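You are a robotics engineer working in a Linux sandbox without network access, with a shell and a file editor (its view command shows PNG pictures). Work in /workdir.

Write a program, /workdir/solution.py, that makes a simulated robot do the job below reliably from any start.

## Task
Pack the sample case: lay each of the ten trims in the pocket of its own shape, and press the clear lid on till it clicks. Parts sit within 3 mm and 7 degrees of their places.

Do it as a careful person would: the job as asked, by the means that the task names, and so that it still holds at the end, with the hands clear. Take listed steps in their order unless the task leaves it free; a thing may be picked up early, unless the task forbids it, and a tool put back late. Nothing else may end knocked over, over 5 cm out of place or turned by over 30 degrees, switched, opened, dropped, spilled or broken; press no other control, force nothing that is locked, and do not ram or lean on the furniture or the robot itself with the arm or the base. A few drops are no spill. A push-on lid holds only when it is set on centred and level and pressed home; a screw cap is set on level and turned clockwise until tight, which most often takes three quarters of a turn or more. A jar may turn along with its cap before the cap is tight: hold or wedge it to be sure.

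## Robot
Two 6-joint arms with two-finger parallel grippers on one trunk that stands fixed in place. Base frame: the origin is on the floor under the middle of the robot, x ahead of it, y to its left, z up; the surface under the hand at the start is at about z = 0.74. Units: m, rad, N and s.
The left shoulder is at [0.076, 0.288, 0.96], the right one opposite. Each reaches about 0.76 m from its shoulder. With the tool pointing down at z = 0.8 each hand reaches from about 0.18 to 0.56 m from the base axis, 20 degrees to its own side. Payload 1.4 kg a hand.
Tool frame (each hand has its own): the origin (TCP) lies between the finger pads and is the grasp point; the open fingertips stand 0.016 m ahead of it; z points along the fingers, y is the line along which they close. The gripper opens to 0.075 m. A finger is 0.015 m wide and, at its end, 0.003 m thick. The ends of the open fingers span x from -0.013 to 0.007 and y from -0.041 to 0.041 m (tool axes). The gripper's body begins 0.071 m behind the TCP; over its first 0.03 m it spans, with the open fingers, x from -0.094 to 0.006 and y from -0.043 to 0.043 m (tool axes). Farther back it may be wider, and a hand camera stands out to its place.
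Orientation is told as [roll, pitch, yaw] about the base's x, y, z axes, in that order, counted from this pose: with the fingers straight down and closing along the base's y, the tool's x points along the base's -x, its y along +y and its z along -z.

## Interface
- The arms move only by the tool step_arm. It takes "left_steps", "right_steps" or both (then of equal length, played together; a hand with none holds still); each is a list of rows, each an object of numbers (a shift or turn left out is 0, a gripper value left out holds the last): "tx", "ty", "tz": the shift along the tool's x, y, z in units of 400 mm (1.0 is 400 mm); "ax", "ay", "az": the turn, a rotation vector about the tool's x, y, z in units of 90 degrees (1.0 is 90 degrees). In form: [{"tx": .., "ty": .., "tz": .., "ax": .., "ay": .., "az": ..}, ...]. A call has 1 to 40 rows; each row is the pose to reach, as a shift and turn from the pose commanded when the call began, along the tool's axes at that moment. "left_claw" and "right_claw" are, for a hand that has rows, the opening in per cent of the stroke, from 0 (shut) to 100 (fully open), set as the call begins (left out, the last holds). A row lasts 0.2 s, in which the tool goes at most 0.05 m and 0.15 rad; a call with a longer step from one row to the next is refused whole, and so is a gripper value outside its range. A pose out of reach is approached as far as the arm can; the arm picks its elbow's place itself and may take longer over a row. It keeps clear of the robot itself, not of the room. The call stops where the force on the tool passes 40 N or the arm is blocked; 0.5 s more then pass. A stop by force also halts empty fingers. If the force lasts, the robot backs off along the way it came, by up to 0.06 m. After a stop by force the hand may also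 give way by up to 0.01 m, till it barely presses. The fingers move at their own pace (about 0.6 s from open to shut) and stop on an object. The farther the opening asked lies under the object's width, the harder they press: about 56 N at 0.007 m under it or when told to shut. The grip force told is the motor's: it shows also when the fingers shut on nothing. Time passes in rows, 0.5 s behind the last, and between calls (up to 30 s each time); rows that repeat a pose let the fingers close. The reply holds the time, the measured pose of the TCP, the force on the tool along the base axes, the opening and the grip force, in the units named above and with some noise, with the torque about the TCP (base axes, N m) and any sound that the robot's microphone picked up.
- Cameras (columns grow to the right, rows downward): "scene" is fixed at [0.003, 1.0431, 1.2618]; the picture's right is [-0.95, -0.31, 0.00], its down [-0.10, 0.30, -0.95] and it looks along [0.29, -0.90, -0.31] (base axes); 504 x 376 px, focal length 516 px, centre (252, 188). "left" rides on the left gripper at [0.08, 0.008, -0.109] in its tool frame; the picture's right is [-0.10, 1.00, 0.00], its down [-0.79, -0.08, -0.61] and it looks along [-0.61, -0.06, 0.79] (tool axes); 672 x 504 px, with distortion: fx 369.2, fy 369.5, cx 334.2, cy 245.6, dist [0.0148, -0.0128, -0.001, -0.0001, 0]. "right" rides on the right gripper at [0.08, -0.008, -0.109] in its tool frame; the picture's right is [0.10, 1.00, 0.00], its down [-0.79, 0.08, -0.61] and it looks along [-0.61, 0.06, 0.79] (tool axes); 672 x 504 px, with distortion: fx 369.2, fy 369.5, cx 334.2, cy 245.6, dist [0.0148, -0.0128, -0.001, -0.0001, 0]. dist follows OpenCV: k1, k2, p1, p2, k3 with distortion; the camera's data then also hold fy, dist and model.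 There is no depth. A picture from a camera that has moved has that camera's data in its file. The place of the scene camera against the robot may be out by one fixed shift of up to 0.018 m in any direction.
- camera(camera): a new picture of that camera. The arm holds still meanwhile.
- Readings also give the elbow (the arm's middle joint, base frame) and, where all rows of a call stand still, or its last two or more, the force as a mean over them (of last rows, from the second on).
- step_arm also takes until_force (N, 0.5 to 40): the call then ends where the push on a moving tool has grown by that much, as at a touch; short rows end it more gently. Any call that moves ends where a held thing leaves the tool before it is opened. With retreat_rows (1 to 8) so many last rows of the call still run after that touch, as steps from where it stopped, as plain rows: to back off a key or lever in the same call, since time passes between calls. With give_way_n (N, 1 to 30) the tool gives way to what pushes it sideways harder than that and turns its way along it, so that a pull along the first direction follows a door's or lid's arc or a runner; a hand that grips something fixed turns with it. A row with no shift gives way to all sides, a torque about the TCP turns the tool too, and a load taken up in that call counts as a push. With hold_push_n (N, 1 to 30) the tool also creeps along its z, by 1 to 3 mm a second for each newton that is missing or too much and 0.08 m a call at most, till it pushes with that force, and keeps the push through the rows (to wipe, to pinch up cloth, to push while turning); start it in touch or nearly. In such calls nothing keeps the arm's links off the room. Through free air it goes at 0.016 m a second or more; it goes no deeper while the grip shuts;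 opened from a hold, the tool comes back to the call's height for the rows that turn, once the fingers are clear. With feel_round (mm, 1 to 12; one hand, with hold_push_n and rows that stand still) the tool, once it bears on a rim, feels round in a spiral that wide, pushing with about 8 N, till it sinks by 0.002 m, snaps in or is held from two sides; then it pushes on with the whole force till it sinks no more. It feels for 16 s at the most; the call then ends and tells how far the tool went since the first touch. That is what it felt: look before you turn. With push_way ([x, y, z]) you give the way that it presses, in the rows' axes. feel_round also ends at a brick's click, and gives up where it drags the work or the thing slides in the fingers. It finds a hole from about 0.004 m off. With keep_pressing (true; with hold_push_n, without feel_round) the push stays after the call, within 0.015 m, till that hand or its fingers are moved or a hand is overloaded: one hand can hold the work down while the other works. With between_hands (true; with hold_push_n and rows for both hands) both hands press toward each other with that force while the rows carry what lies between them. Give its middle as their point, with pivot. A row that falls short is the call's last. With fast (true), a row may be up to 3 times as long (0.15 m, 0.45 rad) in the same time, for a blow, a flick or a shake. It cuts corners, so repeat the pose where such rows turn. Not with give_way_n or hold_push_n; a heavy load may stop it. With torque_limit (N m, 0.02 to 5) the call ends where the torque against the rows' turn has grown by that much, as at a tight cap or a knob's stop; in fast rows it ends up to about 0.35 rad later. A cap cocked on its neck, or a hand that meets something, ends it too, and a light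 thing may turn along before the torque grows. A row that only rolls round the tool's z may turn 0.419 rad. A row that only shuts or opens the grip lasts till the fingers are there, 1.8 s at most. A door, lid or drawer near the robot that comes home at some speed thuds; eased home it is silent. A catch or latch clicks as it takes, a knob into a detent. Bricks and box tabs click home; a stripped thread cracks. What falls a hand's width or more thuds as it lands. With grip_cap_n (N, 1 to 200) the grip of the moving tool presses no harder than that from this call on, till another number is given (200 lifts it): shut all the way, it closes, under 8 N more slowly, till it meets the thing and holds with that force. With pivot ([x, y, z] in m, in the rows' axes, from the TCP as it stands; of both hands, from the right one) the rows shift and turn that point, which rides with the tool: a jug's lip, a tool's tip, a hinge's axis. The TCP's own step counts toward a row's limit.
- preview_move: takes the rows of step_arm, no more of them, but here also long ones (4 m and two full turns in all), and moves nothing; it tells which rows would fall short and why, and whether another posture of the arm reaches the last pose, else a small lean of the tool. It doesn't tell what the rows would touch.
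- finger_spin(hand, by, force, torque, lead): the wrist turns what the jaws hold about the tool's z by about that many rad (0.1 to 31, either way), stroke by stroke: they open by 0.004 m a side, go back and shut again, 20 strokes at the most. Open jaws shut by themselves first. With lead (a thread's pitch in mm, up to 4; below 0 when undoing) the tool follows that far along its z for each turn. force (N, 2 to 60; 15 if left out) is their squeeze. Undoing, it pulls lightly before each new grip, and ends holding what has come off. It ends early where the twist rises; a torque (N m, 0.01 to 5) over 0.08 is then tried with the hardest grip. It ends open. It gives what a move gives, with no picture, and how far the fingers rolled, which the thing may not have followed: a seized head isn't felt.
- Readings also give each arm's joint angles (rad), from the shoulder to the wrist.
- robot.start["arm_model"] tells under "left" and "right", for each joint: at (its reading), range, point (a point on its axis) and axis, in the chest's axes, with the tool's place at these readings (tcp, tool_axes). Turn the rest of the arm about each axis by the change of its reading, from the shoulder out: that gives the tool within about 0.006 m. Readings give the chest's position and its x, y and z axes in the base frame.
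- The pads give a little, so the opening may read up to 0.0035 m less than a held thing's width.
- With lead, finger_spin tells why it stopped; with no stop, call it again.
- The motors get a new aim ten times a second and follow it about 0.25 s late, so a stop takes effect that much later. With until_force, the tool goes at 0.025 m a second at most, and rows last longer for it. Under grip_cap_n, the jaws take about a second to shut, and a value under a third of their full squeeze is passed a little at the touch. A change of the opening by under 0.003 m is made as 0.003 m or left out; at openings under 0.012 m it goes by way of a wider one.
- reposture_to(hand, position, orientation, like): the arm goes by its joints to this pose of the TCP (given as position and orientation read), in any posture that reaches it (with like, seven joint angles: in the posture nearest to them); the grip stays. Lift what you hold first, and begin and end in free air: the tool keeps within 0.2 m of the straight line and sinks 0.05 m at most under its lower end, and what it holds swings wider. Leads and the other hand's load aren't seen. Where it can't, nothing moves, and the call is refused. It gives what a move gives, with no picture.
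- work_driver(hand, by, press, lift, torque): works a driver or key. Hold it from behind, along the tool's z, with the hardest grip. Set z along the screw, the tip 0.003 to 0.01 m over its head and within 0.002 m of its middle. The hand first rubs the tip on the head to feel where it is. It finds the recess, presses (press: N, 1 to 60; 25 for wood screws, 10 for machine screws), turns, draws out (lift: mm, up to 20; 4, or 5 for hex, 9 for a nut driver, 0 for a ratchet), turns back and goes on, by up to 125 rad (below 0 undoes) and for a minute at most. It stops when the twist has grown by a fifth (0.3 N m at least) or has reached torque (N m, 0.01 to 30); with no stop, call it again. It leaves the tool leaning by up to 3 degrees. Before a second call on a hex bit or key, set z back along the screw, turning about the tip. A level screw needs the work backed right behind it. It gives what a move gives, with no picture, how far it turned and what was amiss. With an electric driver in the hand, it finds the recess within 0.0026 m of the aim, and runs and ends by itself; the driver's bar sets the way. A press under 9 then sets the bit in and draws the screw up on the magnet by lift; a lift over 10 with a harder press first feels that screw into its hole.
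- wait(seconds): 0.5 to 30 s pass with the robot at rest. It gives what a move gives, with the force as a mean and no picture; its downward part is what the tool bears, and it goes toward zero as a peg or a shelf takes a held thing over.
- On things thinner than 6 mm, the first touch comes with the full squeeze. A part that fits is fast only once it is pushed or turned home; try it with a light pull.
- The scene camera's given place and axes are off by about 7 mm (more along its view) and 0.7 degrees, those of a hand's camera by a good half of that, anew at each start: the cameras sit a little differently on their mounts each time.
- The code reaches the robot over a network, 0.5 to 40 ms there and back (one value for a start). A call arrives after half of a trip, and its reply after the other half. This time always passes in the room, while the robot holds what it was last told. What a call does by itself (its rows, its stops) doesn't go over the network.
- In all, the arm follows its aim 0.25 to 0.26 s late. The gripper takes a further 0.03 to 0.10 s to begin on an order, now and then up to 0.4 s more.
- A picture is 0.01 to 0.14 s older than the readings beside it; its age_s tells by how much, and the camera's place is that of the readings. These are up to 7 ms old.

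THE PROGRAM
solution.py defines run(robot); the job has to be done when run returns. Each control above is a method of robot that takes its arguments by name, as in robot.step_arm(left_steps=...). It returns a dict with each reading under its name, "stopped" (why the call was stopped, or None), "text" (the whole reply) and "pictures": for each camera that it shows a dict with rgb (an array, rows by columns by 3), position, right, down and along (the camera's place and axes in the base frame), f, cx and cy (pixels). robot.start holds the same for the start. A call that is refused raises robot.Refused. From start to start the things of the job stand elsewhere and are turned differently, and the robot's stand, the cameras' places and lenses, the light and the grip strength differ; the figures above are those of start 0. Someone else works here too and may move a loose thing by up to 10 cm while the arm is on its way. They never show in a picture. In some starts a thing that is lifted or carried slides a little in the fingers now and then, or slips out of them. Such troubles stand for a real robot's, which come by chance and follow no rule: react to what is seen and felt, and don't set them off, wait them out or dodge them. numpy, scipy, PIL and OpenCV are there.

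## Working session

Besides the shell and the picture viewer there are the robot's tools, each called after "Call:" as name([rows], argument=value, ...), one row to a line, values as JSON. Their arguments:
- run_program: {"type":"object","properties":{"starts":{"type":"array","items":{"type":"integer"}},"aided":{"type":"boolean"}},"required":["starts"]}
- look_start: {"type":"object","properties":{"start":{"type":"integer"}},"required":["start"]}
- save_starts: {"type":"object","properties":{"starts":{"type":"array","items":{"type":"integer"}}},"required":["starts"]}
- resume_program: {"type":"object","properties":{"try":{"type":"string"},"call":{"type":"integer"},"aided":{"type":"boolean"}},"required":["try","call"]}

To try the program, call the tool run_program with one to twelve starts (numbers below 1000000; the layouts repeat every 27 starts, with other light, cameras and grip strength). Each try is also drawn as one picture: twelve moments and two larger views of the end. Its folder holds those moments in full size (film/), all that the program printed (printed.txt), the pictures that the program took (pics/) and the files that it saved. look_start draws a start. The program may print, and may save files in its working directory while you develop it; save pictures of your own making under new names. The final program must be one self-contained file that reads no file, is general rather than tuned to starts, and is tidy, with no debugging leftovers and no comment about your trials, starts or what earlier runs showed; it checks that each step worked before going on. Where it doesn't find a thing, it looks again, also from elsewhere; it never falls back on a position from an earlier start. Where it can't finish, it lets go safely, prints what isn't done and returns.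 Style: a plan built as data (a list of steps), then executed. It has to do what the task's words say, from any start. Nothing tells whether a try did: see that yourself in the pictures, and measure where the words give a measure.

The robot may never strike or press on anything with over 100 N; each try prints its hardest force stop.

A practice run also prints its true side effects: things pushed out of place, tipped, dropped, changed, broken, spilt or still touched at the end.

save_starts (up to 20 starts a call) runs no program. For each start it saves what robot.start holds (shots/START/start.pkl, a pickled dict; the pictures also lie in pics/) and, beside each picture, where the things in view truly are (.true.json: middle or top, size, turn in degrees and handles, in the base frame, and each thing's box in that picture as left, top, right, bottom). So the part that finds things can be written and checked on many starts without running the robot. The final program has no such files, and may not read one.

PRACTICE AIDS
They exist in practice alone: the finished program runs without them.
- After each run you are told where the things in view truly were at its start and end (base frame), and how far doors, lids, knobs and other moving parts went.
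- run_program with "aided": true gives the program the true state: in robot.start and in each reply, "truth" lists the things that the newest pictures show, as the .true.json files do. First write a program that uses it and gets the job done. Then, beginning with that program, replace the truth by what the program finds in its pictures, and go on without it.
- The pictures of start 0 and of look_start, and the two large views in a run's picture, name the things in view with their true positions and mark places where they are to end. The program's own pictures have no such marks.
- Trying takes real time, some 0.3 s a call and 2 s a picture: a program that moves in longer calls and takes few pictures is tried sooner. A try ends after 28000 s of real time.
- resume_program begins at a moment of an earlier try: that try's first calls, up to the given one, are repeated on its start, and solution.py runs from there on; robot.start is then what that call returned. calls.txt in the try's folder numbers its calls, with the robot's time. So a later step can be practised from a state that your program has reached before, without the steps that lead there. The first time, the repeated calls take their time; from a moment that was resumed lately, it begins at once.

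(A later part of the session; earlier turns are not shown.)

```bash
cd /workdir && cat src/job.py
```

```text
# -------------------------------------------------------------------- the job

# Where the left hand looks from to survey the table: x, y, yaw and lean; the right hand mirrors it.
SURVEY = [(0.24, 0.40, 0.0, 0.0), (0.36, 0.38, 0.0, 0.05), (0.47, 0.36, 0.0, 0.2), (0.46, 0.28, 0.1, 0.45),
          (0.50, 0.10, 0.0, 0.45), (0.44, 0.10, 0.0, 0.15), (0.32, 0.10, 0.0, 0.0), (0.22, 0.08, 0.0, 0.0)]
# How far a thing is expected to be from where it was thought: along and about its x, y and z.
LYING, ASKEW = (0.004, 0.004, 0.001, 0.01, 0.01, 0.15), (0.004, 0.004, 0.003, 0.12, 0.12, 0.15)
HELD, CASE_NEAR = (0.002, 0.001, 0.001, 0.02, 0.03, 0.03), (0.004, 0.004, 0.0015, 0.006, 0.006, 0.02)
NO_LOAD = np.zeros((0, 3))


class Changed(Setback):
    """A thing is not where it was, through no fault of the move."""


class Hidden(Setback):
    """A picture cannot show a thing."""


class Stuck(Setback):
    """There is no way on for now."""


def viewpoint(target, yaw, lean, distance):
    """The tool pose from which the hand's camera sees a point well clear of the fingers."""
    R = tool_pose(0, 0, 0, yaw, lean)
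    return shift(*(target - apply(R, np.array([0.08, 0, -0.109]) + distance * np.array([-0.39, 0, 0.92])))) @ R


def nearest_turn(part, found, place):
    """Of the poses that leave a part looking the same, the one most like a given one."""
    if len(part.shape.turns) > 2:
        return found @ pose(rz(yaw_of(inv(found) @ place)))
    return min((found @ pose(rz(math.radians(turn))) for turn in part.shape.turns), key=lambda T: apart(T, place, 1.0))


def off_seat(part, found):
    """Shift and turn of a part, given in the case's frame, from its seat."""
    return untwist(inv(nearest_turn(part, part.seats[0], found)) @ found)


def is_seated(part, found):
    off = off_seat(part, found)
    return np.hypot(*off[:2]) < 0.0028 and off[2] < 0.002 and np.hypot(*off[3:5]) < 0.07 and abs(off[5]) < 0.11


def parallax(views, point):
    """The widest angle, about, between the lines of sight of some pictures to a point."""
    sights = [(view.camera[:3, 3] - point) / np.linalg.norm(view.camera[:3, 3] - point) for view in views]
    return max((np.linalg.norm(a - b) for a, b in itertools.combinations(sights, 2)), default=0.0)


def in_frame(view, frame):
    """A copy of a view with its camera's pose given in another frame."""
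    view = copy.copy(view)
    view.camera = inv(frame) @ view.camera
    return view


class Job:
    def __init__(self, robot):
        self.arms = {side: Arm(robot, side) for side in SIDE}
        self.bench = Bench()
        self.busy = set(self.arms.values())
        self.last_seen = {}
        self.failed = {part: [] for part in TRIMS + [LID]}
        self.troubled = set()       # the parts with which a move has gone wrong
        self.put_off = set()        # the trims for which no move was found
        self.alarms = set()
        self.case_lost = False
        self.moves = 0

    # ---- moving about

    def heights(self):
        terrain = Terrain(self.bench) if self.bench.corners else None

        def heights(P):
            plinth = (PLINTH[1] - TABLE + 0.005) * (P[:, 0] < PLINTH[0] + 0.025)
            return np.maximum(terrain.heights(P)[:, 3] if terrain else 0.11, plinth)

        return heights

    def park(self, arms):
        for arm in self.busy & set(arms):
            travel(arm, PARK * (SIDE[arm.side], 1, 1, 1, 1, 1), self.heights(), rest=0)
            self.busy.discard(arm)
            arm.synced = False

    def go(self, arm, q, load=NO_LOAD, opening=None):
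        self.park(self.busy - {arm})
        self.busy.add(arm)
        if not arm.synced and arm.tool[2, 3] > TABLE + 0.07:
            arm.sync()
        travel(arm, q, self.heights(), load, opening)
        if not arm.synced:
            arm.sync()

    def back_off(self):
        """Lets go of whatever is still held and lifts the hands clear."""
        for arm in self.busy:
            if arm.holding:
                arm.play([arm.aimed_joints], arm.width + 0.009)
            rise = TABLE + 0.09 - arm.tool[2, 3]
            if rise > 0:
                lift(arm, rise)

    def viewpoints(self, arm, target, count, distances):
        """Postures, as unlike each other as can be, from which an arm's camera sees a point."""
        heights, options = self.heights(), []
        for turn, lean, distance in itertools.product(np.linspace(-1.7, 1.7, 7), (-0.15, 0.15, 0.45), distances):
            tool = viewpoint(target, bearing(arm, target) + turn, lean, distance)
            q, P = can_reach(arm, tool, FULL_OPEN, 0.15), apply(tool, hand_surface(FULL_OPEN))
            if q is not None and np.all(P[:, 2] > TABLE + heights(P) + 0.015):
                options.append(q)
        chosen = [arm.joints]
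        for _ in range(min(count, len(options))):
            chosen.append(max(options, key=lambda q: min(np.linalg.norm((q - c) * (2, 2, 2, 1, 1.5, 0.7)) for c in chosen)))
        return sorted(chosen[1:], key=lambda q: q[5])

    def views_from(self, arm, postures):
        """Pictures from those of the postures that the arm gets to."""
        for q in postures:
            try:
                self.go(arm, q, opening=FULL_OPEN)
            except Setback as setback:
                dbg('NO VIEW', setback)
                self.back_off()
                continue
            yield arm.look()

    def views_of(self, target, count, distances=(0.25, 0.32)):
        """Pictures of a point, from the nearer arm first."""
        for arm in sorted(self.arms.values(), key=lambda arm: -SIDE[arm.side] * target[1]):
            yield from self.views_from(arm, self.viewpoints(arm, target, count, distances))

    def sweep(self, arm):
        """Pictures of an arm's side of the table."""
        sign = SIDE[arm.side]
        return self.views_from(arm, [inverse(arm.side, tool_pose(x, y * sign, 0.92, yaw * sign, lean))
                                     for x, y, yaw, lean in SURVEY])

    # ---- looking

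    def survey(self):
        """Looks over the table with each hand, and learns the arms' errors from the pictures of the case."""
        calibration, views, showing = Calibration(self.arms), {}, {}

        def shows_case(view, centre, half):
            fit = search_case(view, centre, half, {})
            if fit.share > 0.75 and fit.count > 450:
                calibration.add_case(view, fit.place)
                return True
            return False

        for arm in self.arms.values():
            views[arm] = list(self.sweep(arm))
            if not views[arm]:
                raise Setback("an arm does not move")
            arm.eye = fit_fingers(views[arm], arm.mount, arm.width)[0]
            showing[arm] = [view for view in views[arm] if shows_case(arm.place_view(view), (0.38, 0.04), (0.22, 0.3))]
        if not calibration.places:
            raise Setback("the case was not seen")
        for arm in reversed(self.arms.values()):
            for view in self.views_from(arm, self.viewpoints(arm, calibration.case[:3, 3], 5, (0.25, 0.32))):
                views[arm].append(view)
                if shows_case(view, calibration.case[:2, 3], (0.12, 0.12)):
                    showing[arm].append(view)
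        if min(map(len, showing.values())) < 3:
            raise Setback("the case was not seen often enough")
        for arm in self.arms.values():
            arm.white = insert_tint([arm.place_view(view) for view in showing[arm][-4:]], calibration.case)
        dbg('calibrated', len(calibration.sightings), round(calibration.solve()), len(calibration.places), [np.round(a.errors * 1e3) for a in self.arms.values()])
        self.bench.case = calibration.case
        views = [arm.place_view(view) for arm in views for view in views[arm]]
        self.find(TRIMS + [LID], views)
        self.bench.carve(views)
        self.bench.corners = self.bench.blocks()
        keep('bench', relief=self.bench.relief, upright=self.bench.upright, case=self.bench.case, loose={p.name: T for p, T in self.bench.loose.items()}, arms={s: (a.errors, a.eye, a.white) for s, a in self.arms.items()})

    def leeway(self, part, place):
        """How freely a part at a place may be fitted: on the case it need not lie flat."""
        return ASKEW if self.bench.on_case(apply(place, part.rim)) and place[2, 3] > TABLE + 0.003 else LYING

    def tops(self, view, part):
        """Where the part's top would be for each patch of its colour, on the table, the case or the lid."""
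        bench, eye, tops = self.bench, view.camera[:3, 3], []
        for spot in colour_spots(view, part, 4):
            on_case, on_lid = (toward(eye, spot[None], TABLE + level + part.height)[0] for level in (0.019, LID.TOP))
            if bench.on_case(on_case, 0.06 if part is LID else 0.005):
                tops.append((on_case, ASKEW))
            if part is not LID and LID in bench.loose and np.all(
                    np.abs(apply(inv(bench.loose[LID]), on_lid)[:2]) < LID.HALF):
                tops.append((on_lid, LYING))
            if not bench.on_case(spot):
                tops.append((spot, LYING))
        return tops

    def find(self, parts, views):
        """Searches pictures for parts. The surest sightings are taken first, and no two may share a place."""
        leads = [(np.linalg.norm(top - view.camera[:3, 3]), view, part, top, sigma)
                 for view, part in itertools.product(views, parts) for top, sigma in self.tops(view, part)]
        sightings, sure = [], set()
        for distance, view, part, top, sigma in sorted(leads, key=lambda lead: lead[0]):
            if part not in sure:
                fit = search_part(view, part, top, sigma)
                score = fit.score * min(1.0, fit.cover / (0.5 if part is LID else 0.85))
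                if score > 0.76:
                    sightings.append((score - 0.3 * distance - 0.06 * (sigma is ASKEW), part, fit.place))
                if score > 0.9 and sigma is LYING:
                    sure.add(part)
        found = set()
        for score, part, place in sorted(sightings, key=lambda sighting: -sighting[0]):
            others = [other for thing, other in self.bench.places().items() if LID not in (thing, part) and thing is not part]
            if part not in found and all(np.linalg.norm((place - other)[:3, 3] * (1, 1, 1.5)) > 0.012 for other in others):
                found.add(part)
                self.bench.loose[part] = place
                dbg('found', part.name, score, place[:3, 3], round(math.degrees(yaw_of(place))), tilt_of(place))
        return found

    def lose(self, part, place):
        self.bench.loose.pop(part, None)
        self.bench.packed.pop(part, None)
        self.last_seen[part] = place[:3, 3]

    def locate(self, part):
        """Looks for a part where it was last, then in the case, then all over the table."""
        spots = [self.last_seen.pop(part)] if part in self.last_seen else []
        near = [itertools.islice(self.views_of(spot, 3), 3) for spot in spots + [self.bench.case[:3, 3]]]
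        for view in itertools.chain(*near, *map(self.sweep, self.arms.values())):
            if self.find([part], [view]):
                self.make_sure(part)
                if part in self.bench.places():
                    return
        self.last_seen.pop(part, None)
        raise Stuck(f"the {part.name} was not found")

    def make_sure(self, part):
        """One picture does not tell how a trim lies on the case, so it is looked at from more sides."""
        if part is not LID and part in self.bench.loose and self.leeway(part, self.bench.loose[part]) is ASKEW:
            self.examine([part])

    def locate_case(self):
        for view in itertools.chain(self.views_of(self.bench.case[:3, 3], 3), *map(self.sweep, self.arms.values())):
            with contextlib.suppress(Changed):
                return self.refit_case(view)
        raise Stuck("the case was not found")

    def refit_case(self, view, held=()):
        """The case's pose as this picture shows it; it is searched for if it is not where it was."""
        bench = self.bench
        view = masked(view, [*held, *((part, place) for part, place in bench.loose.items() if part is not LID)])
        fit = fit_case(view, bench.case, bench.packed, CASE_NEAR)
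        dbg('  case', round(fit.share, 2), fit.count, np.round(untwist(inv(bench.case) @ fit.place) * 1e3, 1))
        if fit.share < 0.55 or fit.count < 90:
            fit = search_case(view, bench.case[:2, 3], (0.13, 0.13), bench.packed)
            dbg('  case searched', round(fit.share, 2), fit.count, np.round(untwist(inv(bench.case) @ fit.place) * 1e3, 1))
            if fit.share < 0.7 or fit.count < 150:
                self.case_lost = True
                raise Changed("the case is not where it was")
        bench.case, self.case_lost = levelled(fit.place, TABLE + INSERT_TOP), False
        return fit.place

    def refit(self, view, part, place):
        """A loose part's pose as this picture shows it."""
        if part is not LID and in_view(view, part, place) < 0.3:
            raise Hidden(f"the {part.name} is hidden")
        sigma = self.leeway(part, place)
        close = (*sigma[:5], min(sigma[5], sigma[0] / part.radius))
        fit = fit_turned([view], part, place, close, span=0.006, feet=sigma is LYING)
        if fit.share < 0.8:
            other = search_part(view, part, apply(place, (0, 0, part.height)), sigma)
            fit = other if other.share > fit.share + 0.05 and other.count > fit.count else fit
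        dbg('  refit', part.name, round(fit.share, 2), round(fit.score, 2), round(fit.cover, 2), np.round(untwist(inv(place) @ fit.place) * 1e3, 1))
        keep('refit', part=part.name, seen=inv(view.camera) @ fit.place, share=fit.share, side=view.posture.side, camera=view.camera, width=view.width)
        if fit.share < 0.6 or fit.cover < 0.25:
            if self.behind_lid(view, part, place) or fit.share > 0.4 and apart(fit.place, place, part.radius) < 0.003:
                raise Hidden(f"the {part.name} is partly hidden")
            self.lose(part, place)
            self.find([part], [view])
            raise Changed(f"the {part.name} is not where it was")
        self.bench.loose[part] = nearest_turn(part, fit.place, place)
        return self.bench.loose[part]

    def behind_lid(self, view, part, place):
        """Whether the lid, which mirrors when seen at a slant, is in the way to a trim on the table."""
        lid = self.bench.loose.get(LID)
        return (part is not LID and lid is not None and place[2, 3] < TABLE + 0.003
                and in_view(masked(view, [(LID, lid)], 0), part, place) < 0.8 * in_view(view, part, place))

    def watch(self, view, part):
        """Notices if something that lies near a part has been moved."""
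        for other, place in list(self.bench.loose.items()):
            near = apart(place, self.bench.loose[part], 0.0) < 0.13 + other.radius
            if near and other is not part and (part, other) not in self.alarms:
< truncated lines 297-328 >
... if fit.share > 0.6 and is_seated(part, fit.place):
            self.bench.packed[part] = levelled(fit.place, -POCKET_DEPTH)
        elif fit.share > 0.6:
            self.bench.loose[part] = self.bench.case @ fit.place

    def examine(self, parts):
        """Looks at trims on the case till each has been seen from well apart, and notes how they lie."""
        bench = self.bench
        guesses = {part: inv(bench.case) @ bench.places()[part] for part in parts}
        showing = {part: [] for part in parts}
        middle = apply(bench.case, np.mean([guess[:3, 3] for guess in guesses.values()], 0))
        for view in self.views_of(middle, 4, (0.19, 0.24)):
            with contextlib.suppress(Changed):
                view = in_frame(view, self.refit_case(view))
                for part in parts:
                    if in_view(view, part, guesses[part]) > 0.95:
                        showing[part].append(view)
            if all(parallax(showing[part], guesses[part][:3, 3]) > 0.45 for part in parts):
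                break
        for part in parts:
            if showing[part]:
                self.judge(part, showing[part], guesses[part])
            elif self.case_lost:
                raise Changed("the case is not where it was")

    # ---- handling

    def approach(self, part, hold, opening):
        """Brings the hand just over a part, looking on the way; gives the landing and the part's place."""
        arm, place = hold.arm, self.bench.loose[part]
        landing = Landing(arm, place @ hold.tool, part.CLEAR, self.heights())
        hover = shift(z=0.01 + part.height - apply(hold.tool, hand_surface(opening)[:2 * len(FINGER_SURFACE)])[:, 2].min())

        def look():
            view = arm.look()
            seen = self.refit(view, part, place)
            if apart(seen, place, part.radius) > 0.012:
                raise Changed(f"the {part.name} has moved")
            self.watch(view, part)
            return seen

        tool = place @ hold.tool
        above = can_reach(arm, backed(tool), opening)
        self.go(arm, raised(arm, landing.joints(tool), 0.075) if above is None else above, opening=opening)
        place = look()
        for slack in (0.005, 0.005, 0.006, 0.007, 0.008):
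            if np.linalg.norm(landing.go(hover @ place @ hold.tool)) < slack:
                with contextlib.suppress(Hidden):
                    place = look()
                return landing, place
        raise Setback(f"the hand does not get over the {part.name}")

    def drag(self, part, move):
        arm, way = move.hold.arm, move.way
        landing, place = self.approach(part, move.hold, 0.04)
        arm.play([arm.aimed_joints], 0.0)
        landing.go(place @ move.hold.tool)
        self.lose(part, shift(*way) @ place)
        landing.pull(place @ move.hold.tool, way, 3.5)
        arm.play([arm.aimed_joints] * 2, FULL_OPEN)
        if not self.find([part], [arm.look()]):
            self.locate(part)
        dbg('  dragged', (self.bench.loose[part] - place)[:3, 3] if part in self.bench.loose else None, way)
        if (self.bench.places()[part] - place)[:3, 3] @ way < 0.3 * way @ way:
            raise Setback(f"the {part.name} did not follow the fingertips")

    def take(self, part, hold, spare):
        """Grips a part, up to `spare` lower than planned, and lifts it a little; gives its pose in the tool's frame."""
        arm, grip = hold.arm, hold.grip
        landing, place = self.approach(part, hold, grip.opening)
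        for slack in (1.0, 1.2, 1.5, 1.8, 2.0, 2.0, 2.0):
            miss = landing.go(place @ hold.tool)
            if -0.0011 * slack - spare < miss[2] < 0.0011 * slack and np.hypot(*miss[:2]) < 0.0024 * slack:
                break
        else:
            raise Setback(f"the hand does not get down to the {part.name}")
        held = inv(arm.tool) @ place
        held[1, 3] -= apply(held, grip.middle)[1]
        held = held @ hold.tool @ inv(hold.settled)
        self.lose(part, place)
        arm.play([arm.aimed_joints], 0.0)
        dbg('  gripped', arm.width, grip.width, arm.reply[arm.side + '_grasp_force'])
        if not -(0.0065 if grip.firm else 0.012) < arm.width - grip.width < 0.005:
            arm.play([arm.aimed_joints], grip.opening)
            raise Setback(f"the {part.name} was not gripped")
        lift(arm, 0.03)
        return held

    def over(self, part, arm, held, target):
        """Carries a part to above a place; gives the landing."""
        tool = target @ inv(held)
        landing = Landing(arm, tool, part.CLEAR, self.heights())
        self.go(arm, raised(arm, landing.joints(tool), 0.04 + part.CLEAR), apply(held, part.rim))
        return landing

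    def let_go(self, arm):
        """Opens the fingers and lifts them off; gives a picture from there."""
        arm.play([arm.aimed_joints], arm.width + 0.009)
        lift(arm, 0.045)
        return arm.look()

    def lower(self, part, hold, held, place):
        """Brings the held part down onto the table; gives the landing, the tool's pose, and the part's in the hand."""
        arm = hold.arm
        landing = self.over(part, arm, held, place)
        with contextlib.suppress(Setback):
            held = self.refit_held(arm.look(), arm, part, held)[0]
        tool = place @ inv(held)
        if pose_cost(arm, shift(z=0.002) @ tool, arm.width, Terrain(self.bench)) == math.inf or arm.solve(tool) is None:
            tool = place @ hold.settled
            tool = shift(z=max(0.0, place[2, 3] - apply(tool @ held, part.rim)[:, 2].min())) @ tool
        landing.go(shift(z=0.012) @ tool)
        landing.go(shift(z=-0.001) @ tool, learn=False)
        return landing, tool, held

    def set_down(self, part, hold, held, place):
        _, tool, held = self.lower(part, hold, held, place)
        self.lose(part, place)
        self.refit(self.let_go(hold.arm), part, levelled(tool @ held, place[2, 3]))

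    def lay_aside(self, part, hold, held, origin):
        """Lays the held part down where it suits, or else back where it came from."""
        move = self.planner(part).put_back(hold, hold.arm.tool @ held)
        self.set_down(part, hold, held, move.place if move else origin)

    def rake(self, move, held, origin):
        """Sets the held lid over a trim, pulls both nearer, and lays the lid aside."""
        loose, trim = self.bench.loose, move.catch
        landing, tool, held = self.lower(LID, move.hold, held, move.place)
        loose[trim] = shift(*move.way * (1 - 0.01 / np.linalg.norm(move.way))) @ loose[trim]
        try:
            landing.pull(tool, move.way, 2.0)
            self.lay_aside(LID, move.hold, held, origin)
        finally:
            self.lose(trim, loose[trim])

    def seat(self, part, arm, gripped, seat):
        """Lowers the held part into its seat, till a picture shows that it is in; gives the landing."""
        def sight(low=False):
            nonlocal gripped, target
            view, case = arm.look(), self.bench.case
            held, slid = self.refit_held(view, arm, part, gripped)
            gripped, place = held if slid else gripped, view.camera @ inv(arm.eye) @ held
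            if not (low and part is LID):
                target = self.refit_case(view, [(part, place)]) @ seat
            if apart(self.bench.case, case, 0.1) > 0.015:
                raise Changed("the case has moved")
            tool = target @ inv(held)
            if pose_cost(arm, shift(z=0.005) @ tool, arm.width, Terrain(self.bench)) == math.inf:
                raise Setback(f"the {part.name} cannot be seated as it is held")
            return tool, inv(target) @ place, apply(inv(held), hand_surface(arm.width))[:, 2].min()

        target = self.bench.case @ seat
        landing = self.over(part, arm, gripped, target)
        tool, off, tips = sight()
        nudge = np.zeros(3)
        for attempt in range(6):
            landing.go(shift(z=part.CLEAR) @ tool)
            tool, off, tips = sight()
            depth = 0.001 if part is LID else max(POCKET_DEPTH - tips, 0.0) - 0.0005
            landing.go(shift(*nudge + depth * UP) @ tool, learn=False)
            tool, off, tips = sight(low=True)
            slack = CASE.pockets.depth(apply(seat @ off, part.rim)).min() / 1000
            dbg('  over seat', np.round(untwist(off) * 1e3, 1), 'tips', round(tips * 1e3, 1), 'slack', float(slack * 1e3))
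            keep('over', part=part.name, off=off, tips=tips, slack=slack)
            if part is LID:
                if off[2, 3] < 0.005 and np.hypot(*off[:2, 3]) < 0.003:
                    return landing
            elif off[2, 3] < 0.003 and slack > -0.001 or slack > 0.0003 and (off[2, 3] < depth + 0.003 or attempt > 1):
                return landing
            aside = (self.bench.case @ seat)[:3, :2] @ off[:2, 3]
            nudge = np.clip(nudge - 0.6 * aside, -0.0025, 0.0025)
        raise Setback(f"the {part.name} does not go into its seat")

    def deliver(self, part, move, held):
        arm, bench = move.hold.arm, self.bench
        arm.clicked = False
        landing = self.seat(part, arm, held, move.seat)
        if part is LID:
            landing.press(34)
        bench.packed[part] = move.seat
        view = self.let_go(arm)
        if part is LID:
            if not arm.clicked:
                self.lose(LID, bench.case)
                raise Setback("the lid did not click")
            return
        self.judge(part, [in_frame(view, self.refit_case(view))], move.seat)

    def carry_out(self, part, move):
        """Makes one move. Where it fails, what is still held is laid on the table."""
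        hold, origin = move.hold, self.bench.loose[part]
        dbg('MOVE', part.name, hold.arm.side, round(math.degrees(hold.lean)), 'drag' if hold.grip is None else (round(math.degrees(hold.grip.turn)), 'firm' if hold.grip.firm else 'loose', 'rake' if move.catch else 'relay' if move.seat is None else 'direct'), move.cost)
        held = None
        self.moves += 1
        try:
            if hold.grip is None:
                self.drag(part, move)
                return
            held = self.take(part, hold, 0.002 if move.seat is None else 0.0)
            if move.catch:
                self.rake(move, held, origin)
            elif move.seat is None:
                self.set_down(part, hold, held, move.place)
            else:
                self.deliver(part, move, held)
        except Setback as setback:
            dbg('SETBACK', setback)
            if not isinstance(setback, Changed) or part in self.troubled:
                self.failed[part].append(hold)
            self.troubled.add(part)
            if held is not None and hold.arm.holding:
                self.lay_aside(part, hold, held, origin)
            elif part not in self.bench.places():
                self.last_seen[part] = hold.arm.tool[:3, 3] * (1, 1, 0) + TABLE * UP
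            raise

    # ---- the steps

    def planner(self, part, bench=None):
        return Planner(bench or self.bench, self.arms.values(), part, self.failed[part])

    def lid_move(self, trim):
        """A move of the lid that helps with a trim: out of the way if that is enough, else to rake the trim in."""
        bench = self.bench.narrowed()
        if self.planner(trim, bench.without(LID)).next_move(bench.loose[trim]):
            return self.planner(LID).make_room(bench.loose[LID])
        return RakePlanner(bench, self.arms.values(), trim, self.failed[LID]).next_move(bench.loose[LID])

    def pack(self, part):
        """Brings a part into its seat, by as many moves as that takes."""
        bench = self.bench
        for _ in range(12):
            if self.case_lost:
                self.locate_case()
            for other in [other for other in self.last_seen if other not in bench.places() and other is not part]:
                with contextlib.suppress(Stuck):
                    self.locate(other)
            self.make_sure(part)
            if part not in bench.places():
                self.locate(part)
            if part in bench.packed:
                return
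            move = (self.planner(part).next_move(bench.loose[part])
                    or self.planner(part, bench.narrowed()).next_move(bench.loose[part]))
            if move:
                self.carry_out(part, move)
            elif part is not LID and part in self.put_off and LID in bench.loose and (move := self.lid_move(part)):
                self.carry_out(LID, move)
            else:
                self.put_off.add(part)
                self.lose(part, bench.loose[part])
                raise Stuck(f"the {part.name} cannot be reached")
        if part not in bench.packed:
            raise Stuck(f"the {part.name} took too many moves")

    def inspect(self):
        """Looks at all the packed trims once more, unless the lid may lie over them."""
        bench = self.bench
        if bench.packed and not (LID in self.last_seen and LID not in bench.loose
                                 or LID in bench.loose and self.leeway(LID, bench.loose[LID]) is ASKEW):
            self.examine(list(bench.packed))

    def close(self):
        if any(trim not in self.bench.packed for trim in TRIMS):
            raise Stuck("not every trim is in its pocket")
        self.pack(LID)


# ------------------------------------------------------------------- the plan


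@dataclass
class Step:
    title: str
    action: object      # does the step, or raises a Setback
    tries: int = 4


def make_plan(job):
    """The steps that are still to do, as far as they can be told from what is known."""
    bench = job.bench
    if not bench.corners:
        return [Step("survey the table", job.survey, 2)]
    left = [trim for trim in TRIMS if trim not in bench.packed]
    left.sort(key=lambda trim: reach_to(bench.loose[trim]) if trim in bench.loose else 0.0)
    return [*(Step(f"lay the {trim.name} in its pocket", functools.partial(job.pack, trim)) for trim in left),
            Step("check the pockets", job.inspect),
            Step("press the lid on", job.close, 1)]


def execute(job, plan):
    for step in plan:
        for _ in range(step.tries):
            try:
                step.action()
                break
            except Setback as setback:
                print(f"{step.title}: {setback}")
                dbg('FAILED', step.title, setback)
                with contextlib.suppress(Setback):
                    job.back_off()
                if isinstance(setback, Stuck):
                    break


def run(robot):
    job = Job(robot)
    moves = []
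    while LID not in job.bench.packed and len(moves) < 10 and moves.count(job.moves) < 3:
        moves.append(job.moves)
        execute(job, make_plan(job))
    with contextlib.suppress(Setback):
        job.park(job.arms.values())
    undone = [part.name for part in TRIMS + [LID] if part not in job.bench.packed]
    print("not done: " + ", ".join(undone) if undone else "the case is packed and closed")
```

```bash
cd /workdir && sed -n 295,331p src/job.py; cat src/motion.py
```

```text
            near = apart(place, self.bench.loose[part], 0.0) < 0.13 + other.radius
            if near and other is not part and (part, other) not in self.alarms:
                fit = fit_part([view], other, place, self.leeway(other, place), span=0.006)
                if fit.share < 0.6 and fit.cover > (0.2 if other is LID else 0.9):
                    self.alarms.add((part, other))
                    self.lose(other, place)
                    raise Changed(f"the {other.name} is not where it was")

    def refit_held(self, view, arm, part, held):
        """The held part's pose in the tool's frame as this picture shows it, and whether it has slid."""
        tool = view.camera @ inv(arm.eye)
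        place = tool @ held
        fit = fit_part([view], part, place, HELD, turn=yaw_of(inv(held)))
        dbg('  held', round(fit.share, 2), round(fit.score, 2), round(fit.cover, 2), np.round(untwist(inv(place) @ fit.place) * 1e3, 1))
        slid = fit.share < 0.7 or apart(nearest_turn(part, fit.place, place), place, part.radius / 2) > 0.0025
        if slid:
            fits = [fit_part([view], part, fit.place, ASKEW, span=0.006),
                    search_part(view, part, apply(place, (0, 0, part.height)), ASKEW)]
            other = max(fits, key=lambda other: other.share + 0.05 * (other is fits[0]))
            slid = other.share > fit.share + 0.05
            fit = other if slid else fit
            dbg('  held again', slid, round(other.share, 2), round(other.cover, 2), np.round(untwist(inv(place) @ other.place) * 1e3, 1))
        keep('held', part=part.name, seen=inv(view.camera) @ fit.place, share=fit.share, side=view.posture.side, camera=view.camera, width=view.width, prior=held)
        if fit.share < 0.5:
            raise Setback(f"the {part.name} is not as it should be in the hand")
        return nearest_turn(part, inv(tool) @ fit.place, held), slid

    def judge(self, part, views, guess):
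        """Notes how a trim lies, from pictures and a guess that are given in the case's frame."""
        fit = fit_turned(views, part, guess, ASKEW, feet=False)
        dbg('  seated', part.name, len(views), round(fit.share, 2), round(fit.cover, 2), np.round(off_seat(part, fit.place) * 1e3, 1), is_seated(part, fit.place))
        keep('seated', part=part.name, seen=inv(views[0].camera) @ fit.place, share=fit.share, side=views[0].posture.side, camera=self.bench.case @ views[0].camera, width=views[0].width, case=self.bench.case, off=off_seat(part, fit.place), views=len(views))
        self.lose(part, self.bench.case @ guess)
        if fit.share > 0.6 and is_seated(part, fit.place):
            self.bench.packed[part] = levelled(fit.place, -POCKET_DEPTH)
        elif fit.share > 0.6:
            self.bench.loose[part] = self.bench.case @ fit.place

# --------------------------------------------------------------------- motion

PARK = np.array([0.8, -0.1, 0.0, -0.3, 0.0, 0.0])


def within_range(q):
    return np.clip(q, JOINT_LOW + 0.005, JOINT_HIGH - 0.005)


def raised(arm, q, rise):
    """A posture with the hand higher: straight up where that is in reach, else turned about the shoulder."""
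    straight = arm.solve(shift(z=rise) @ arm.tool_at(q)) if rise else q
    if straight is not None:
        return straight
    points = chain(arm.side, q)[1]
    turn = math.atan2(rise, np.hypot(*(points[3] - points[1])[:2]))
    return np.clip(q + turn * np.array([0, -1, 0, 1, 0, 0]), JOINT_LOW + JOINT_MARGIN, JOINT_HIGH - JOINT_MARGIN)


def lift(arm, rise):
    """Lifts the hand straight up, each joint's command leading by what friction will take."""
    q = arm.joints
    step = raised(arm, q, rise) - q
    lead = np.where(step > 0, arm.lags[1], arm.lags[0]) * np.minimum(np.abs(step) / 0.02, 1)
    arm.play([within_range(raised(arm, q, rise * part) + lead) for part in (0.25, 0.5, 1, 1)])


def travel(arm, goal, heights, load=np.zeros((0, 3)), opening=None, rest=2):
    """Goes to a posture by the joints, high enough over the heights, with a load's points in the tool's frame."""
    body = np.r_[hand_surface(max(arm.width, opening or 0)), load]
    start = arm.joints
    ends = np.array([arm.tool_at(q) for q in (start, goal)])
    steps = 2 + int(np.linalg.norm(np.diff([apply(T, body) for T in ends], axis=0), axis=2).max() / 0.025)
    line = np.linspace(start, goal, steps)
    rises, gap = [], 0.042 if len(load) else 0.03
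    for q in line:
        P = apply(arm.tool_at(q), body)
        rises.append(max(0.0, float(np.max(heights(P) + TABLE + gap - P[:, 2]))))
    path = [raised(arm, q, max(rises[max(i - 1, 0):i + 2])) for i, q in enumerate(line)]
    if max(rises[:2]) > 0.012:
        lift(arm, max(rises[:2]))
    arm.play(path + [goal] * (1 + rest), opening)


def pressing(side, q, force):
    """How far the commands must lie beyond a posture for the fingertips to exert a force."""
    tips = forward(side, q)[:3, 2] * TIP_AHEAD
    return jacobian(side, q).T @ np.r_[force, np.cross(tips, force)] / STIFFNESS


class Landing:
    """Brings the tool straight down to a pose. Friction leaves every joint behind its command, so each
    one is first set sliding the same way every time, and the lag that is left is learned and made up for.
    That run-up is not straight, so it comes from the freer side and ends high enough to clear what is round the goal."""
    RUN_UP, ROW = 0.028, 0.0028

    def __init__(self, arm, goal, clear, heights):
        def crowding(way):
            P = apply(arm.tool_at(self.joints(goal, clear) - np.eye(6)[0] * way * self.RUN_UP), hand_surface(FULL_OPEN))
            return np.maximum(heights(P) + TABLE - P[:, 2], 0).sum()

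        self.arm, self.clear = arm, clear
        self.way = np.where(self.joints(goal) >= self.joints(goal, 0.02), 1.0, -1.0)
        self.way[0] = min(self.way[0], -self.way[0], key=crowding)
        self.index = ((self.way > 0).astype(int), np.arange(6))
        self.lag, self.samples = arm.lags[self.index], 0.2

    def joints(self, tool, rise=0.0):
        q = self.arm.solve(shift(z=rise) @ tool, 0.03)
        if q is None:
            raise Setback("a pose is out of reach")
        return q

    def go(self, goal, learn=True):
        descent = [self.joints(goal, rise) + PLAY * self.way for rise in np.linspace(self.clear, 0, 1 + round(self.clear / self.ROW))]
        middle, end = descent[0], descent[-1]
        top = middle - self.way * np.maximum(np.abs(middle - raised(self.arm, middle, 0.016)), self.RUN_UP)
        back = self.lag * (np.abs(end - middle) > 0.01)
        rows = [middle - back] * 2 + [top - self.lag] * 2
        rows += [q + self.lag for q in (*np.linspace(top, middle, 6), *descent[1:], end, end, end)]
        self.arm.play([within_range(q) for q in rows])
        if learn:
            self.samples += 1
            lag = self.way * np.clip(self.way * self.arm.posture.lag, -0.3 * BAND, 1.7 * BAND)
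            self.lag = self.lag + (lag - self.lag) / min(self.samples, 3)
            self.arm.lags[self.index] += 0.3 * (self.lag - self.arm.lags[self.index])
        miss = self.arm.tool[:3, 3] - goal[:3, 3]
        keep('landing', side=self.arm.side, goal=goal, end=end, top=top, way=self.way, lag=self.arm.posture.lag, q=self.arm.joints, miss=miss, learn=learn)
        dbg('  landed', np.round(miss * 1e3, 1), 'dq', np.round((self.arm.joints - end) * 1e3), 'lag', np.round(self.arm.posture.lag * 1e3))
        return miss

    def pull(self, start, way, force):
        """Presses down with the fingertips and draws them along a level way."""
        side, length = self.arm.side, np.linalg.norm(way)
        path = np.array([self.joints(shift(*way * s) @ start) for s in np.linspace(0, 1, 2 + int(length / 0.006))])
        lag = BAND * np.clip((path[-1] - path[0]) / 0.05, -1, 1)
        rows = [path[0] + pressing(side, path[0], -UP * force * s) for s in (0.4, 0.7, 1, 1, 1)]
        rows += [q + lag + pressing(side, q, force * (0.4 * way / length - UP)) for q in (*path, path[-1])]
        rows += [path[-1] + lag + pressing(side, path[-1], -UP * force * s) for s in (0.7, 0.35, 0)]
        self.arm.play(rows)
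        lift(self.arm, 0.08)

    def press(self, most):
        """Pushes straight down, harder by steps, till a click is heard or the force is too much; then eases off."""
        arm, start, depth = self.arm, self.arm.tool, 0.0
        while depth < 0.15 and not arm.clicked and arm.reply[arm.side + "_contact_force"][2] < most:
            depth += 0.012 if arm.reply[arm.side + "_contact_force"][2] < most - 12 else 0.006
            arm.play([self.joints(start, -depth) + self.lag] * 2)
            dbg('  press', depth, arm.reply[arm.side + "_contact_force"], arm.clicked)
        arm.play([self.joints(start, -depth * s) for s in (0.8, 0.6, 0.4, 0.2, 0, 0)])
```

```bash
cd /workdir && cat src/plan.py
```

```text
# ------------------------------------------------------------------- planning

RELAY_COST, DRAG_COST = 2.5, 5.5
LEANS = np.radians([0, 10, 20, 28, 35, 41, 46, 51, 56, 60, 63, 65, -12, -18, -24, -30, -36])
LANE = grid((-0.07, 0, 0), (0.11, 0.06), 0.01).reshape(-1, 3)     # the room that a hand needs round a far trim
PAD = np.array([(x, 0, z) for z in np.arange(15.5, -25, -0.5)
                for x in np.arange(6, np.interp(-z, -FINGER[:, 0], FINGER[:, 1]), -0.5)]) / 1000


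@dataclass(eq=False)
class Hold:
    """One way of holding a part."""
    arm: Arm
    grip: Grip
    lean: float
    tool: np.ndarray        # in the part's frame
    cost: float

    @property
    def settled(self):
        """The tool in the part's frame once the fingers have shut."""
        return shift(*self.grip.middle) @ pose(rz(-self.grip.skew)) @ shift(*-self.grip.middle) @ self.tool


@dataclass
class Move:
    """Take a part with a hold and set it down at a place, or in a seat in the case's frame. A hold with
    no grip drags the part along a way instead; the lid, pulled along a way from its place, rakes in a catch."""
    hold: Hold
    cost: float
    place: np.ndarray = None
    seat: np.ndarray = None
    way: np.ndarray = None
    catch: Trim = None


def holds_of(part, arms):
    holds = []
    for lean in LEANS:
        R = tool_pose(0, 0, 0, 0, lean)
        pad = apply(R, PAD)
        low = pad[:, 2].min()
        for grip in part.grips:
            touch = np.array([pad[pad[:, 2] < low + part.height - grip.middle[2], 0].mean(), 0, low])
            for quarter in (-0.5, 0.5):
                tool = flat(*grip.middle, grip.turn + quarter * math.pi) @ shift(*-touch) @ R
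                holds += [Hold(arm, grip, lean, tool, 2 * lean ** 2 + grip.cost) for arm in arms]
    return holds


def bearing(arm, point):
    return math.atan2(point[1] - BASE_Y * SIDE[arm.side], point[0] - BASE_X)


def reach_to(place):
    return math.hypot(place[0, 3] - BASE_X, abs(place[1, 3]) - BASE_Y)


def heading_to(place):
    return math.atan2(place[1, 3] - math.copysign(BASE_Y, place[1, 3]), place[0, 3] - BASE_X)


def plinth_gap(P):
    return np.linalg.norm(np.maximum(P[:, ::2] - PLINTH, 0), axis=1).min()


def clear_of_robot(side, P):
    """Whether the hand's points keep off the robot's plinth and out of the other arm's parking place."""
    return plinth_gap(P) > 0.013 and (P[:, 1] * SIDE[side]).min() > -0.3


def backed(tool, share=1.0):
    """The pose, higher and farther back, from which the hand first looks at its goal; or a share of the way there."""
    back = UP - tool[:3, 2]
    return shift(*0.075 * share * back / np.linalg.norm(back)) @ tool


def pose_cost(arm, tool, opening, terrain):
    """What it costs to land the hand at a pose; infinite where it is out of reach or would hit something."""
    links = arm.links(tool)
    if links is None:
        return math.inf
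    hand = hand_surface(opening)
    P = apply(tool, hand)
    P[:, 2] -= 0.045 * np.maximum(-hand[:, 2], 0)
    known, unknown, near, _ = terrain.depths(P)
    if known > 0.0005 or unknown > 0.012 or not clear_of_robot(arm.side, P):
        return math.inf
    way_in = np.vstack([P + 0.02 * UP] + [apply(backed(tool, share), HAND_SURFACE) for share in (0.5, 1.0)])
    crowding = (300 * max(unknown, 0) + 30 * np.clip(near, 0, 0.02) + 200 * max(0.027 - plinth_gap(P), 0)
                + np.clip(terrain.depths(way_in), 0, 0.03) @ (0, 100, 100, 40))
    room = np.minimum(links - JOINT_LOW, JOINT_HIGH - links)
    strain = 4 * max(0.9 - links[2] - FORE_ANGLE, 0) ** 2 + 8 * np.sum(np.maximum(0.25 - room, 0) ** 2) + 0.3 * links[4] ** 2
    return crowding + strain


def can_reach(arm, tool, opening, margin=JOINT_MARGIN):
    """The joint readings for a pose, if the hand keeps clear of the robot both as it is and as it is read."""
    q = arm.solve(tool, margin)
    if q is not None and all(clear_of_robot(arm.side, apply(T, hand_surface(opening))) for T in (tool, forward(arm.side, q))):
        return q
    return None


def can_land(arm, tool, opening):
    return all(can_reach(arm, shift(z=rise) @ tool, opening) is not None for rise in (0, 0.03, 0.055))


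class Planner:
    """Finds the next move for one part."""

    def __init__(self, bench, arms, part, failed=()):
        self.bench, self.arms, self.part, self.failed = bench, arms, part, failed
        self.terrain = Terrain(bench, [part])
        self.holds = [self.marked(hold) for hold in holds_of(part, arms)]
        self.finals = self.final_moves()

    def marked(self, hold):
        """A hold that is like one that has failed costs more."""
        hold.cost += sum(other.arm is hold.arm and apart(other.tool, hold.tool, 1.0) < 0.2 for other in self.failed)
        return hold

    def final_moves(self):
        moves = []
        for hold, seat in itertools.product(self.holds, self.part.seats):
            if abs(hold.lean) < 0.65 and hold.grip.firm:
                tool = shift(z=0.002) @ self.bench.case @ seat @ hold.tool
                cost = pose_cost(hold.arm, tool, hold.grip.release, self.terrain)
                if cost < math.inf and can_land(hold.arm, tool, hold.grip.opening):
                    moves.append(Move(hold, 2 * (cost + hold.cost), seat=seat))
        return sorted(moves, key=lambda move: move.cost)

    def takes(self, place):
        """The holds that can take the part from a place, with their costs, the cheapest first."""
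        costs = [(hold.cost + pose_cost(hold.arm, place @ hold.tool, hold.grip.opening, self.terrain), hold)
                 for hold in self.holds]
        return [(cost, hold) for cost, hold in sorted(costs, key=lambda pair: pair[0])
                if cost < math.inf and can_land(hold.arm, place @ hold.tool, hold.grip.opening)]

    def direct(self, place, limit=math.inf):
        """The cheapest move from a place straight to the seat, if one costs less than the limit."""
        best, tried = None, set()
        for move in self.finals:
            if move.cost >= limit:
                break
            hold = move.hold
            if hold not in tried:
                tried.add(hold)
                cost = move.cost + pose_cost(hold.arm, place @ hold.tool, hold.grip.opening, self.terrain)
                if cost < limit and can_land(hold.arm, place @ hold.tool, hold.grip.opening):
                    best, limit = replace(move, cost=cost), cost
        return best

    def free_places(self, count):
        """Places spread over the bare table where the part would lie clear of everything."""
        bench, body = self.bench, self.part.body
        terrain, layer = Terrain(bench.without(self.part)), 2 if self.part is LID else 3
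        draws = np.random.default_rng(0).uniform((0.2, -0.35, -math.pi), (0.72, 0.35, math.pi), (20 * count, 3))
        places = (flat(x, y, TABLE, yaw) for x, y, yaw in draws if bench.on_table((x, y)))
        return itertools.islice((place for place in places if terrain.depths(apply(place, body))[layer] < 0.002), count)

    def onward(self, stop, limit):
        move = self.direct(stop, limit - RELAY_COST)
        return move.cost + RELAY_COST if move else math.inf

    def hindrance(self, stop):
        """What it costs that the lid, at a place, lies in the hands' way to the trims that are left."""
        trims = [place for part, place in self.bench.loose.items() if part is not LID]
        if self.part is not LID or not trims:
            return 0.0
        lanes = np.vstack([apply(flat(*place[:3, 3], heading_to(place)), LANE) for place in trims])
        return 100 * np.all(np.abs(apply(inv(stop), lanes)[:, :2]) < LID.HALF, 1).mean()

    def relay(self, place, takes, onward, limit=math.inf):
        """The cheapest move to a free place; onward(place, limit) tells the cost of what follows from there."""
        takes, best = takes[:16], None
        for stop in self.free_places(500) if takes else ():
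            way = 2 * np.linalg.norm((stop - place)[:2, 3]) + self.hindrance(stop)
            for cost, hold in takes:
                if cost + way >= limit:
                    break
                tool = stop @ hold.settled
                cost += way + pose_cost(hold.arm, tool, hold.grip.opening, self.terrain)
                if cost < limit and can_land(hold.arm, tool, hold.grip.opening):
                    cost += onward(stop, limit - cost)
                    if cost < limit:
                        best, limit = Move(hold, cost, place=stop), cost
                    break
        return best

    def presses(self, place, arm, way):
        """Ways of setting the shut fingertips on the far half of a trim, so as to pull it in a direction."""
        part, own = self.part, way @ place[:3, :3]
        spot = apply(place, part.centre + UP * part.height - own * 0.4 * np.max((part.centre - part.rim) @ own))
        for angles in itertools.product((0, -25, 25, -50, 50), (20, 32, 40, 46, 51, 56), (-60, 60, -85, 85, -105, 105)):
            turn, lean, roll = np.radians(angles)
            R = tool_pose(0, 0, 0, bearing(arm, spot) + turn, lean) @ pose(rz(roll))
            tip = apply(R, (0, 0, TIP_AHEAD))
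            tip[2] = apply(R, TIPS)[:, 2].min()
            yield self.marked(Hold(arm, None, lean, inv(place) @ shift(*spot - tip) @ R, lean ** 2 + 3 * turn ** 2))

    def drag(self, place, limit):
        """The first stroke of the cheapest way to pull a trim to where it can be taken. A stroke is so short
        that the fingertips cannot slip off the near edge and flip the trim."""
        part, terrain, best = self.part, Terrain(self.bench.without(self.part)), None
        for arm, turn in itertools.product(self.arms, np.radians([0, -25, 25, -50, 50, -75, 75])):
            way = -rz(bearing(arm, place[:3, 3]) + turn)[:, 0]
            stroke = 1.1 * np.max((part.rim - part.centre) @ (way @ place[:3, :3]))
            holds = [(hold.cost + pose_cost(arm, place @ hold.tool, 0.0, terrain), hold) for hold in self.presses(place, arm, way)]
            holds = [(cost, hold) for cost, hold in sorted(holds, key=lambda pair: pair[0])
                     if cost < limit and can_land(arm, place @ hold.tool, 0.0)][:10]
            for step in range(1, 13):
                stop = shift(*way * 0.01 * step) @ place
                if step <= 3:
                    holds = [(max(cost, hold.cost + pose_cost(arm, stop @ hold.tool, 0.0, terrain)), hold)
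                             for cost, hold in holds if arm.solve(stop @ hold.tool) is not None]
                if not holds or terrain.depths(apply(stop, part.body))[2 if step > 1 else 0] > 0.002:
                    break
                cost, hold = min(holds, key=lambda pair: pair[0])
                cost += 0.1 * step + 0.5 * turn ** 2
                if step % 2 == 0 and cost < limit:
                    cost += min([take for take, _ in self.takes(stop)] + [math.inf])
                    if cost < limit:
                        best, limit = Move(hold, cost, way=way * stroke), cost
        return best

    def next_move(self, place):
        """Straight to the seat if that goes well; else by way of a place from which it does."""
        if not self.finals:
            return None
        move = self.direct(place)
        if not move or move.cost > RELAY_COST:
            move = self.relay(place, self.takes(place), self.onward, move.cost if move else math.inf) or move
        effort = move.hold.cost + pose_cost(move.hold.arm, place @ move.hold.tool, move.hold.grip.opening,
                                            self.terrain) if move else math.inf
        if effort > DRAG_COST and place[2, 3] < TABLE + 0.005 and self.part is not LID:
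            move = self.drag(place, effort - 0.5) or move
        return move

    def put_back(self, hold, place):
        """A move that lays the part, which is in the hand over a place, somewhere on the table."""
        return self.relay(place, [(0.0, hold)], lambda stop, limit: min(self.onward(stop, limit), 10.0))

    def make_room(self, place):
        """A move that takes the lid out of the hands' way."""
        return self.relay(place, self.takes(place), self.onward, self.onward(place, math.inf) + self.hindrance(place) - 1)


class RakePlanner(Planner):
    """Finds the lid's next move toward raking in a trim that lies beyond the fingers' reach."""
    GAP, STROKE = 0.014, 0.14       # between the trim and the lid's outline; and the longest pull

    def __init__(self, bench, arms, trim, failed=()):
        self.trim = trim
        super().__init__(bench, arms, LID, failed)

    def final_moves(self):
        spot, terrain = self.bench.loose[self.trim][:3, 3], Terrain(self.bench.without(self.trim, LID))
        inner, moves = LID.HALF - self.trim.radius - self.GAP, []
        holds = [hold for hold in self.holds if hold.lean > 0.5 and abs(hold.tool[1, 2]) < 0.01]
        for hold, turn, side in itertools.product(holds, np.radians([0, -15, 15, -30, 30]), (0, -1, 1)):
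            ahead = flat(*spot[:2], TABLE, bearing(hold.arm, spot) + turn)
            entry = ahead @ flat(-inner[0], side * inner[1], 0, math.pi * (hold.tool[0, 2] < 0))
            cost = hold.cost + pose_cost(hold.arm, entry @ hold.tool, hold.grip.release, terrain)
            if cost < math.inf and can_land(hold.arm, entry @ hold.tool, hold.grip.release):
                stroke = self.free_stroke(hold, entry, -ahead[:3, 0], terrain)
                if stroke > 0.04:
                    cost += 40 * (self.STROKE - stroke * math.cos(turn))
                    moves.append(Move(hold, cost, place=entry, way=-ahead[:3, 0] * stroke, catch=self.trim))
        return sorted(moves, key=lambda move: move.cost)

    def free_stroke(self, hold, entry, way, terrain):
        """How far the lid can be pulled in a direction before it or the hand comes near something."""
        for stroke in np.linspace(0, self.STROKE, 15):
            stop = shift(*way * stroke) @ entry
            known, _, near, _ = terrain.depths(apply(stop, LID.body))
            if known > 0.002 or near > 0.011 or pose_cost(hold.arm, stop @ hold.tool, hold.grip.release, terrain) > 6:
                return stroke - 0.02
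        return self.STROKE
```

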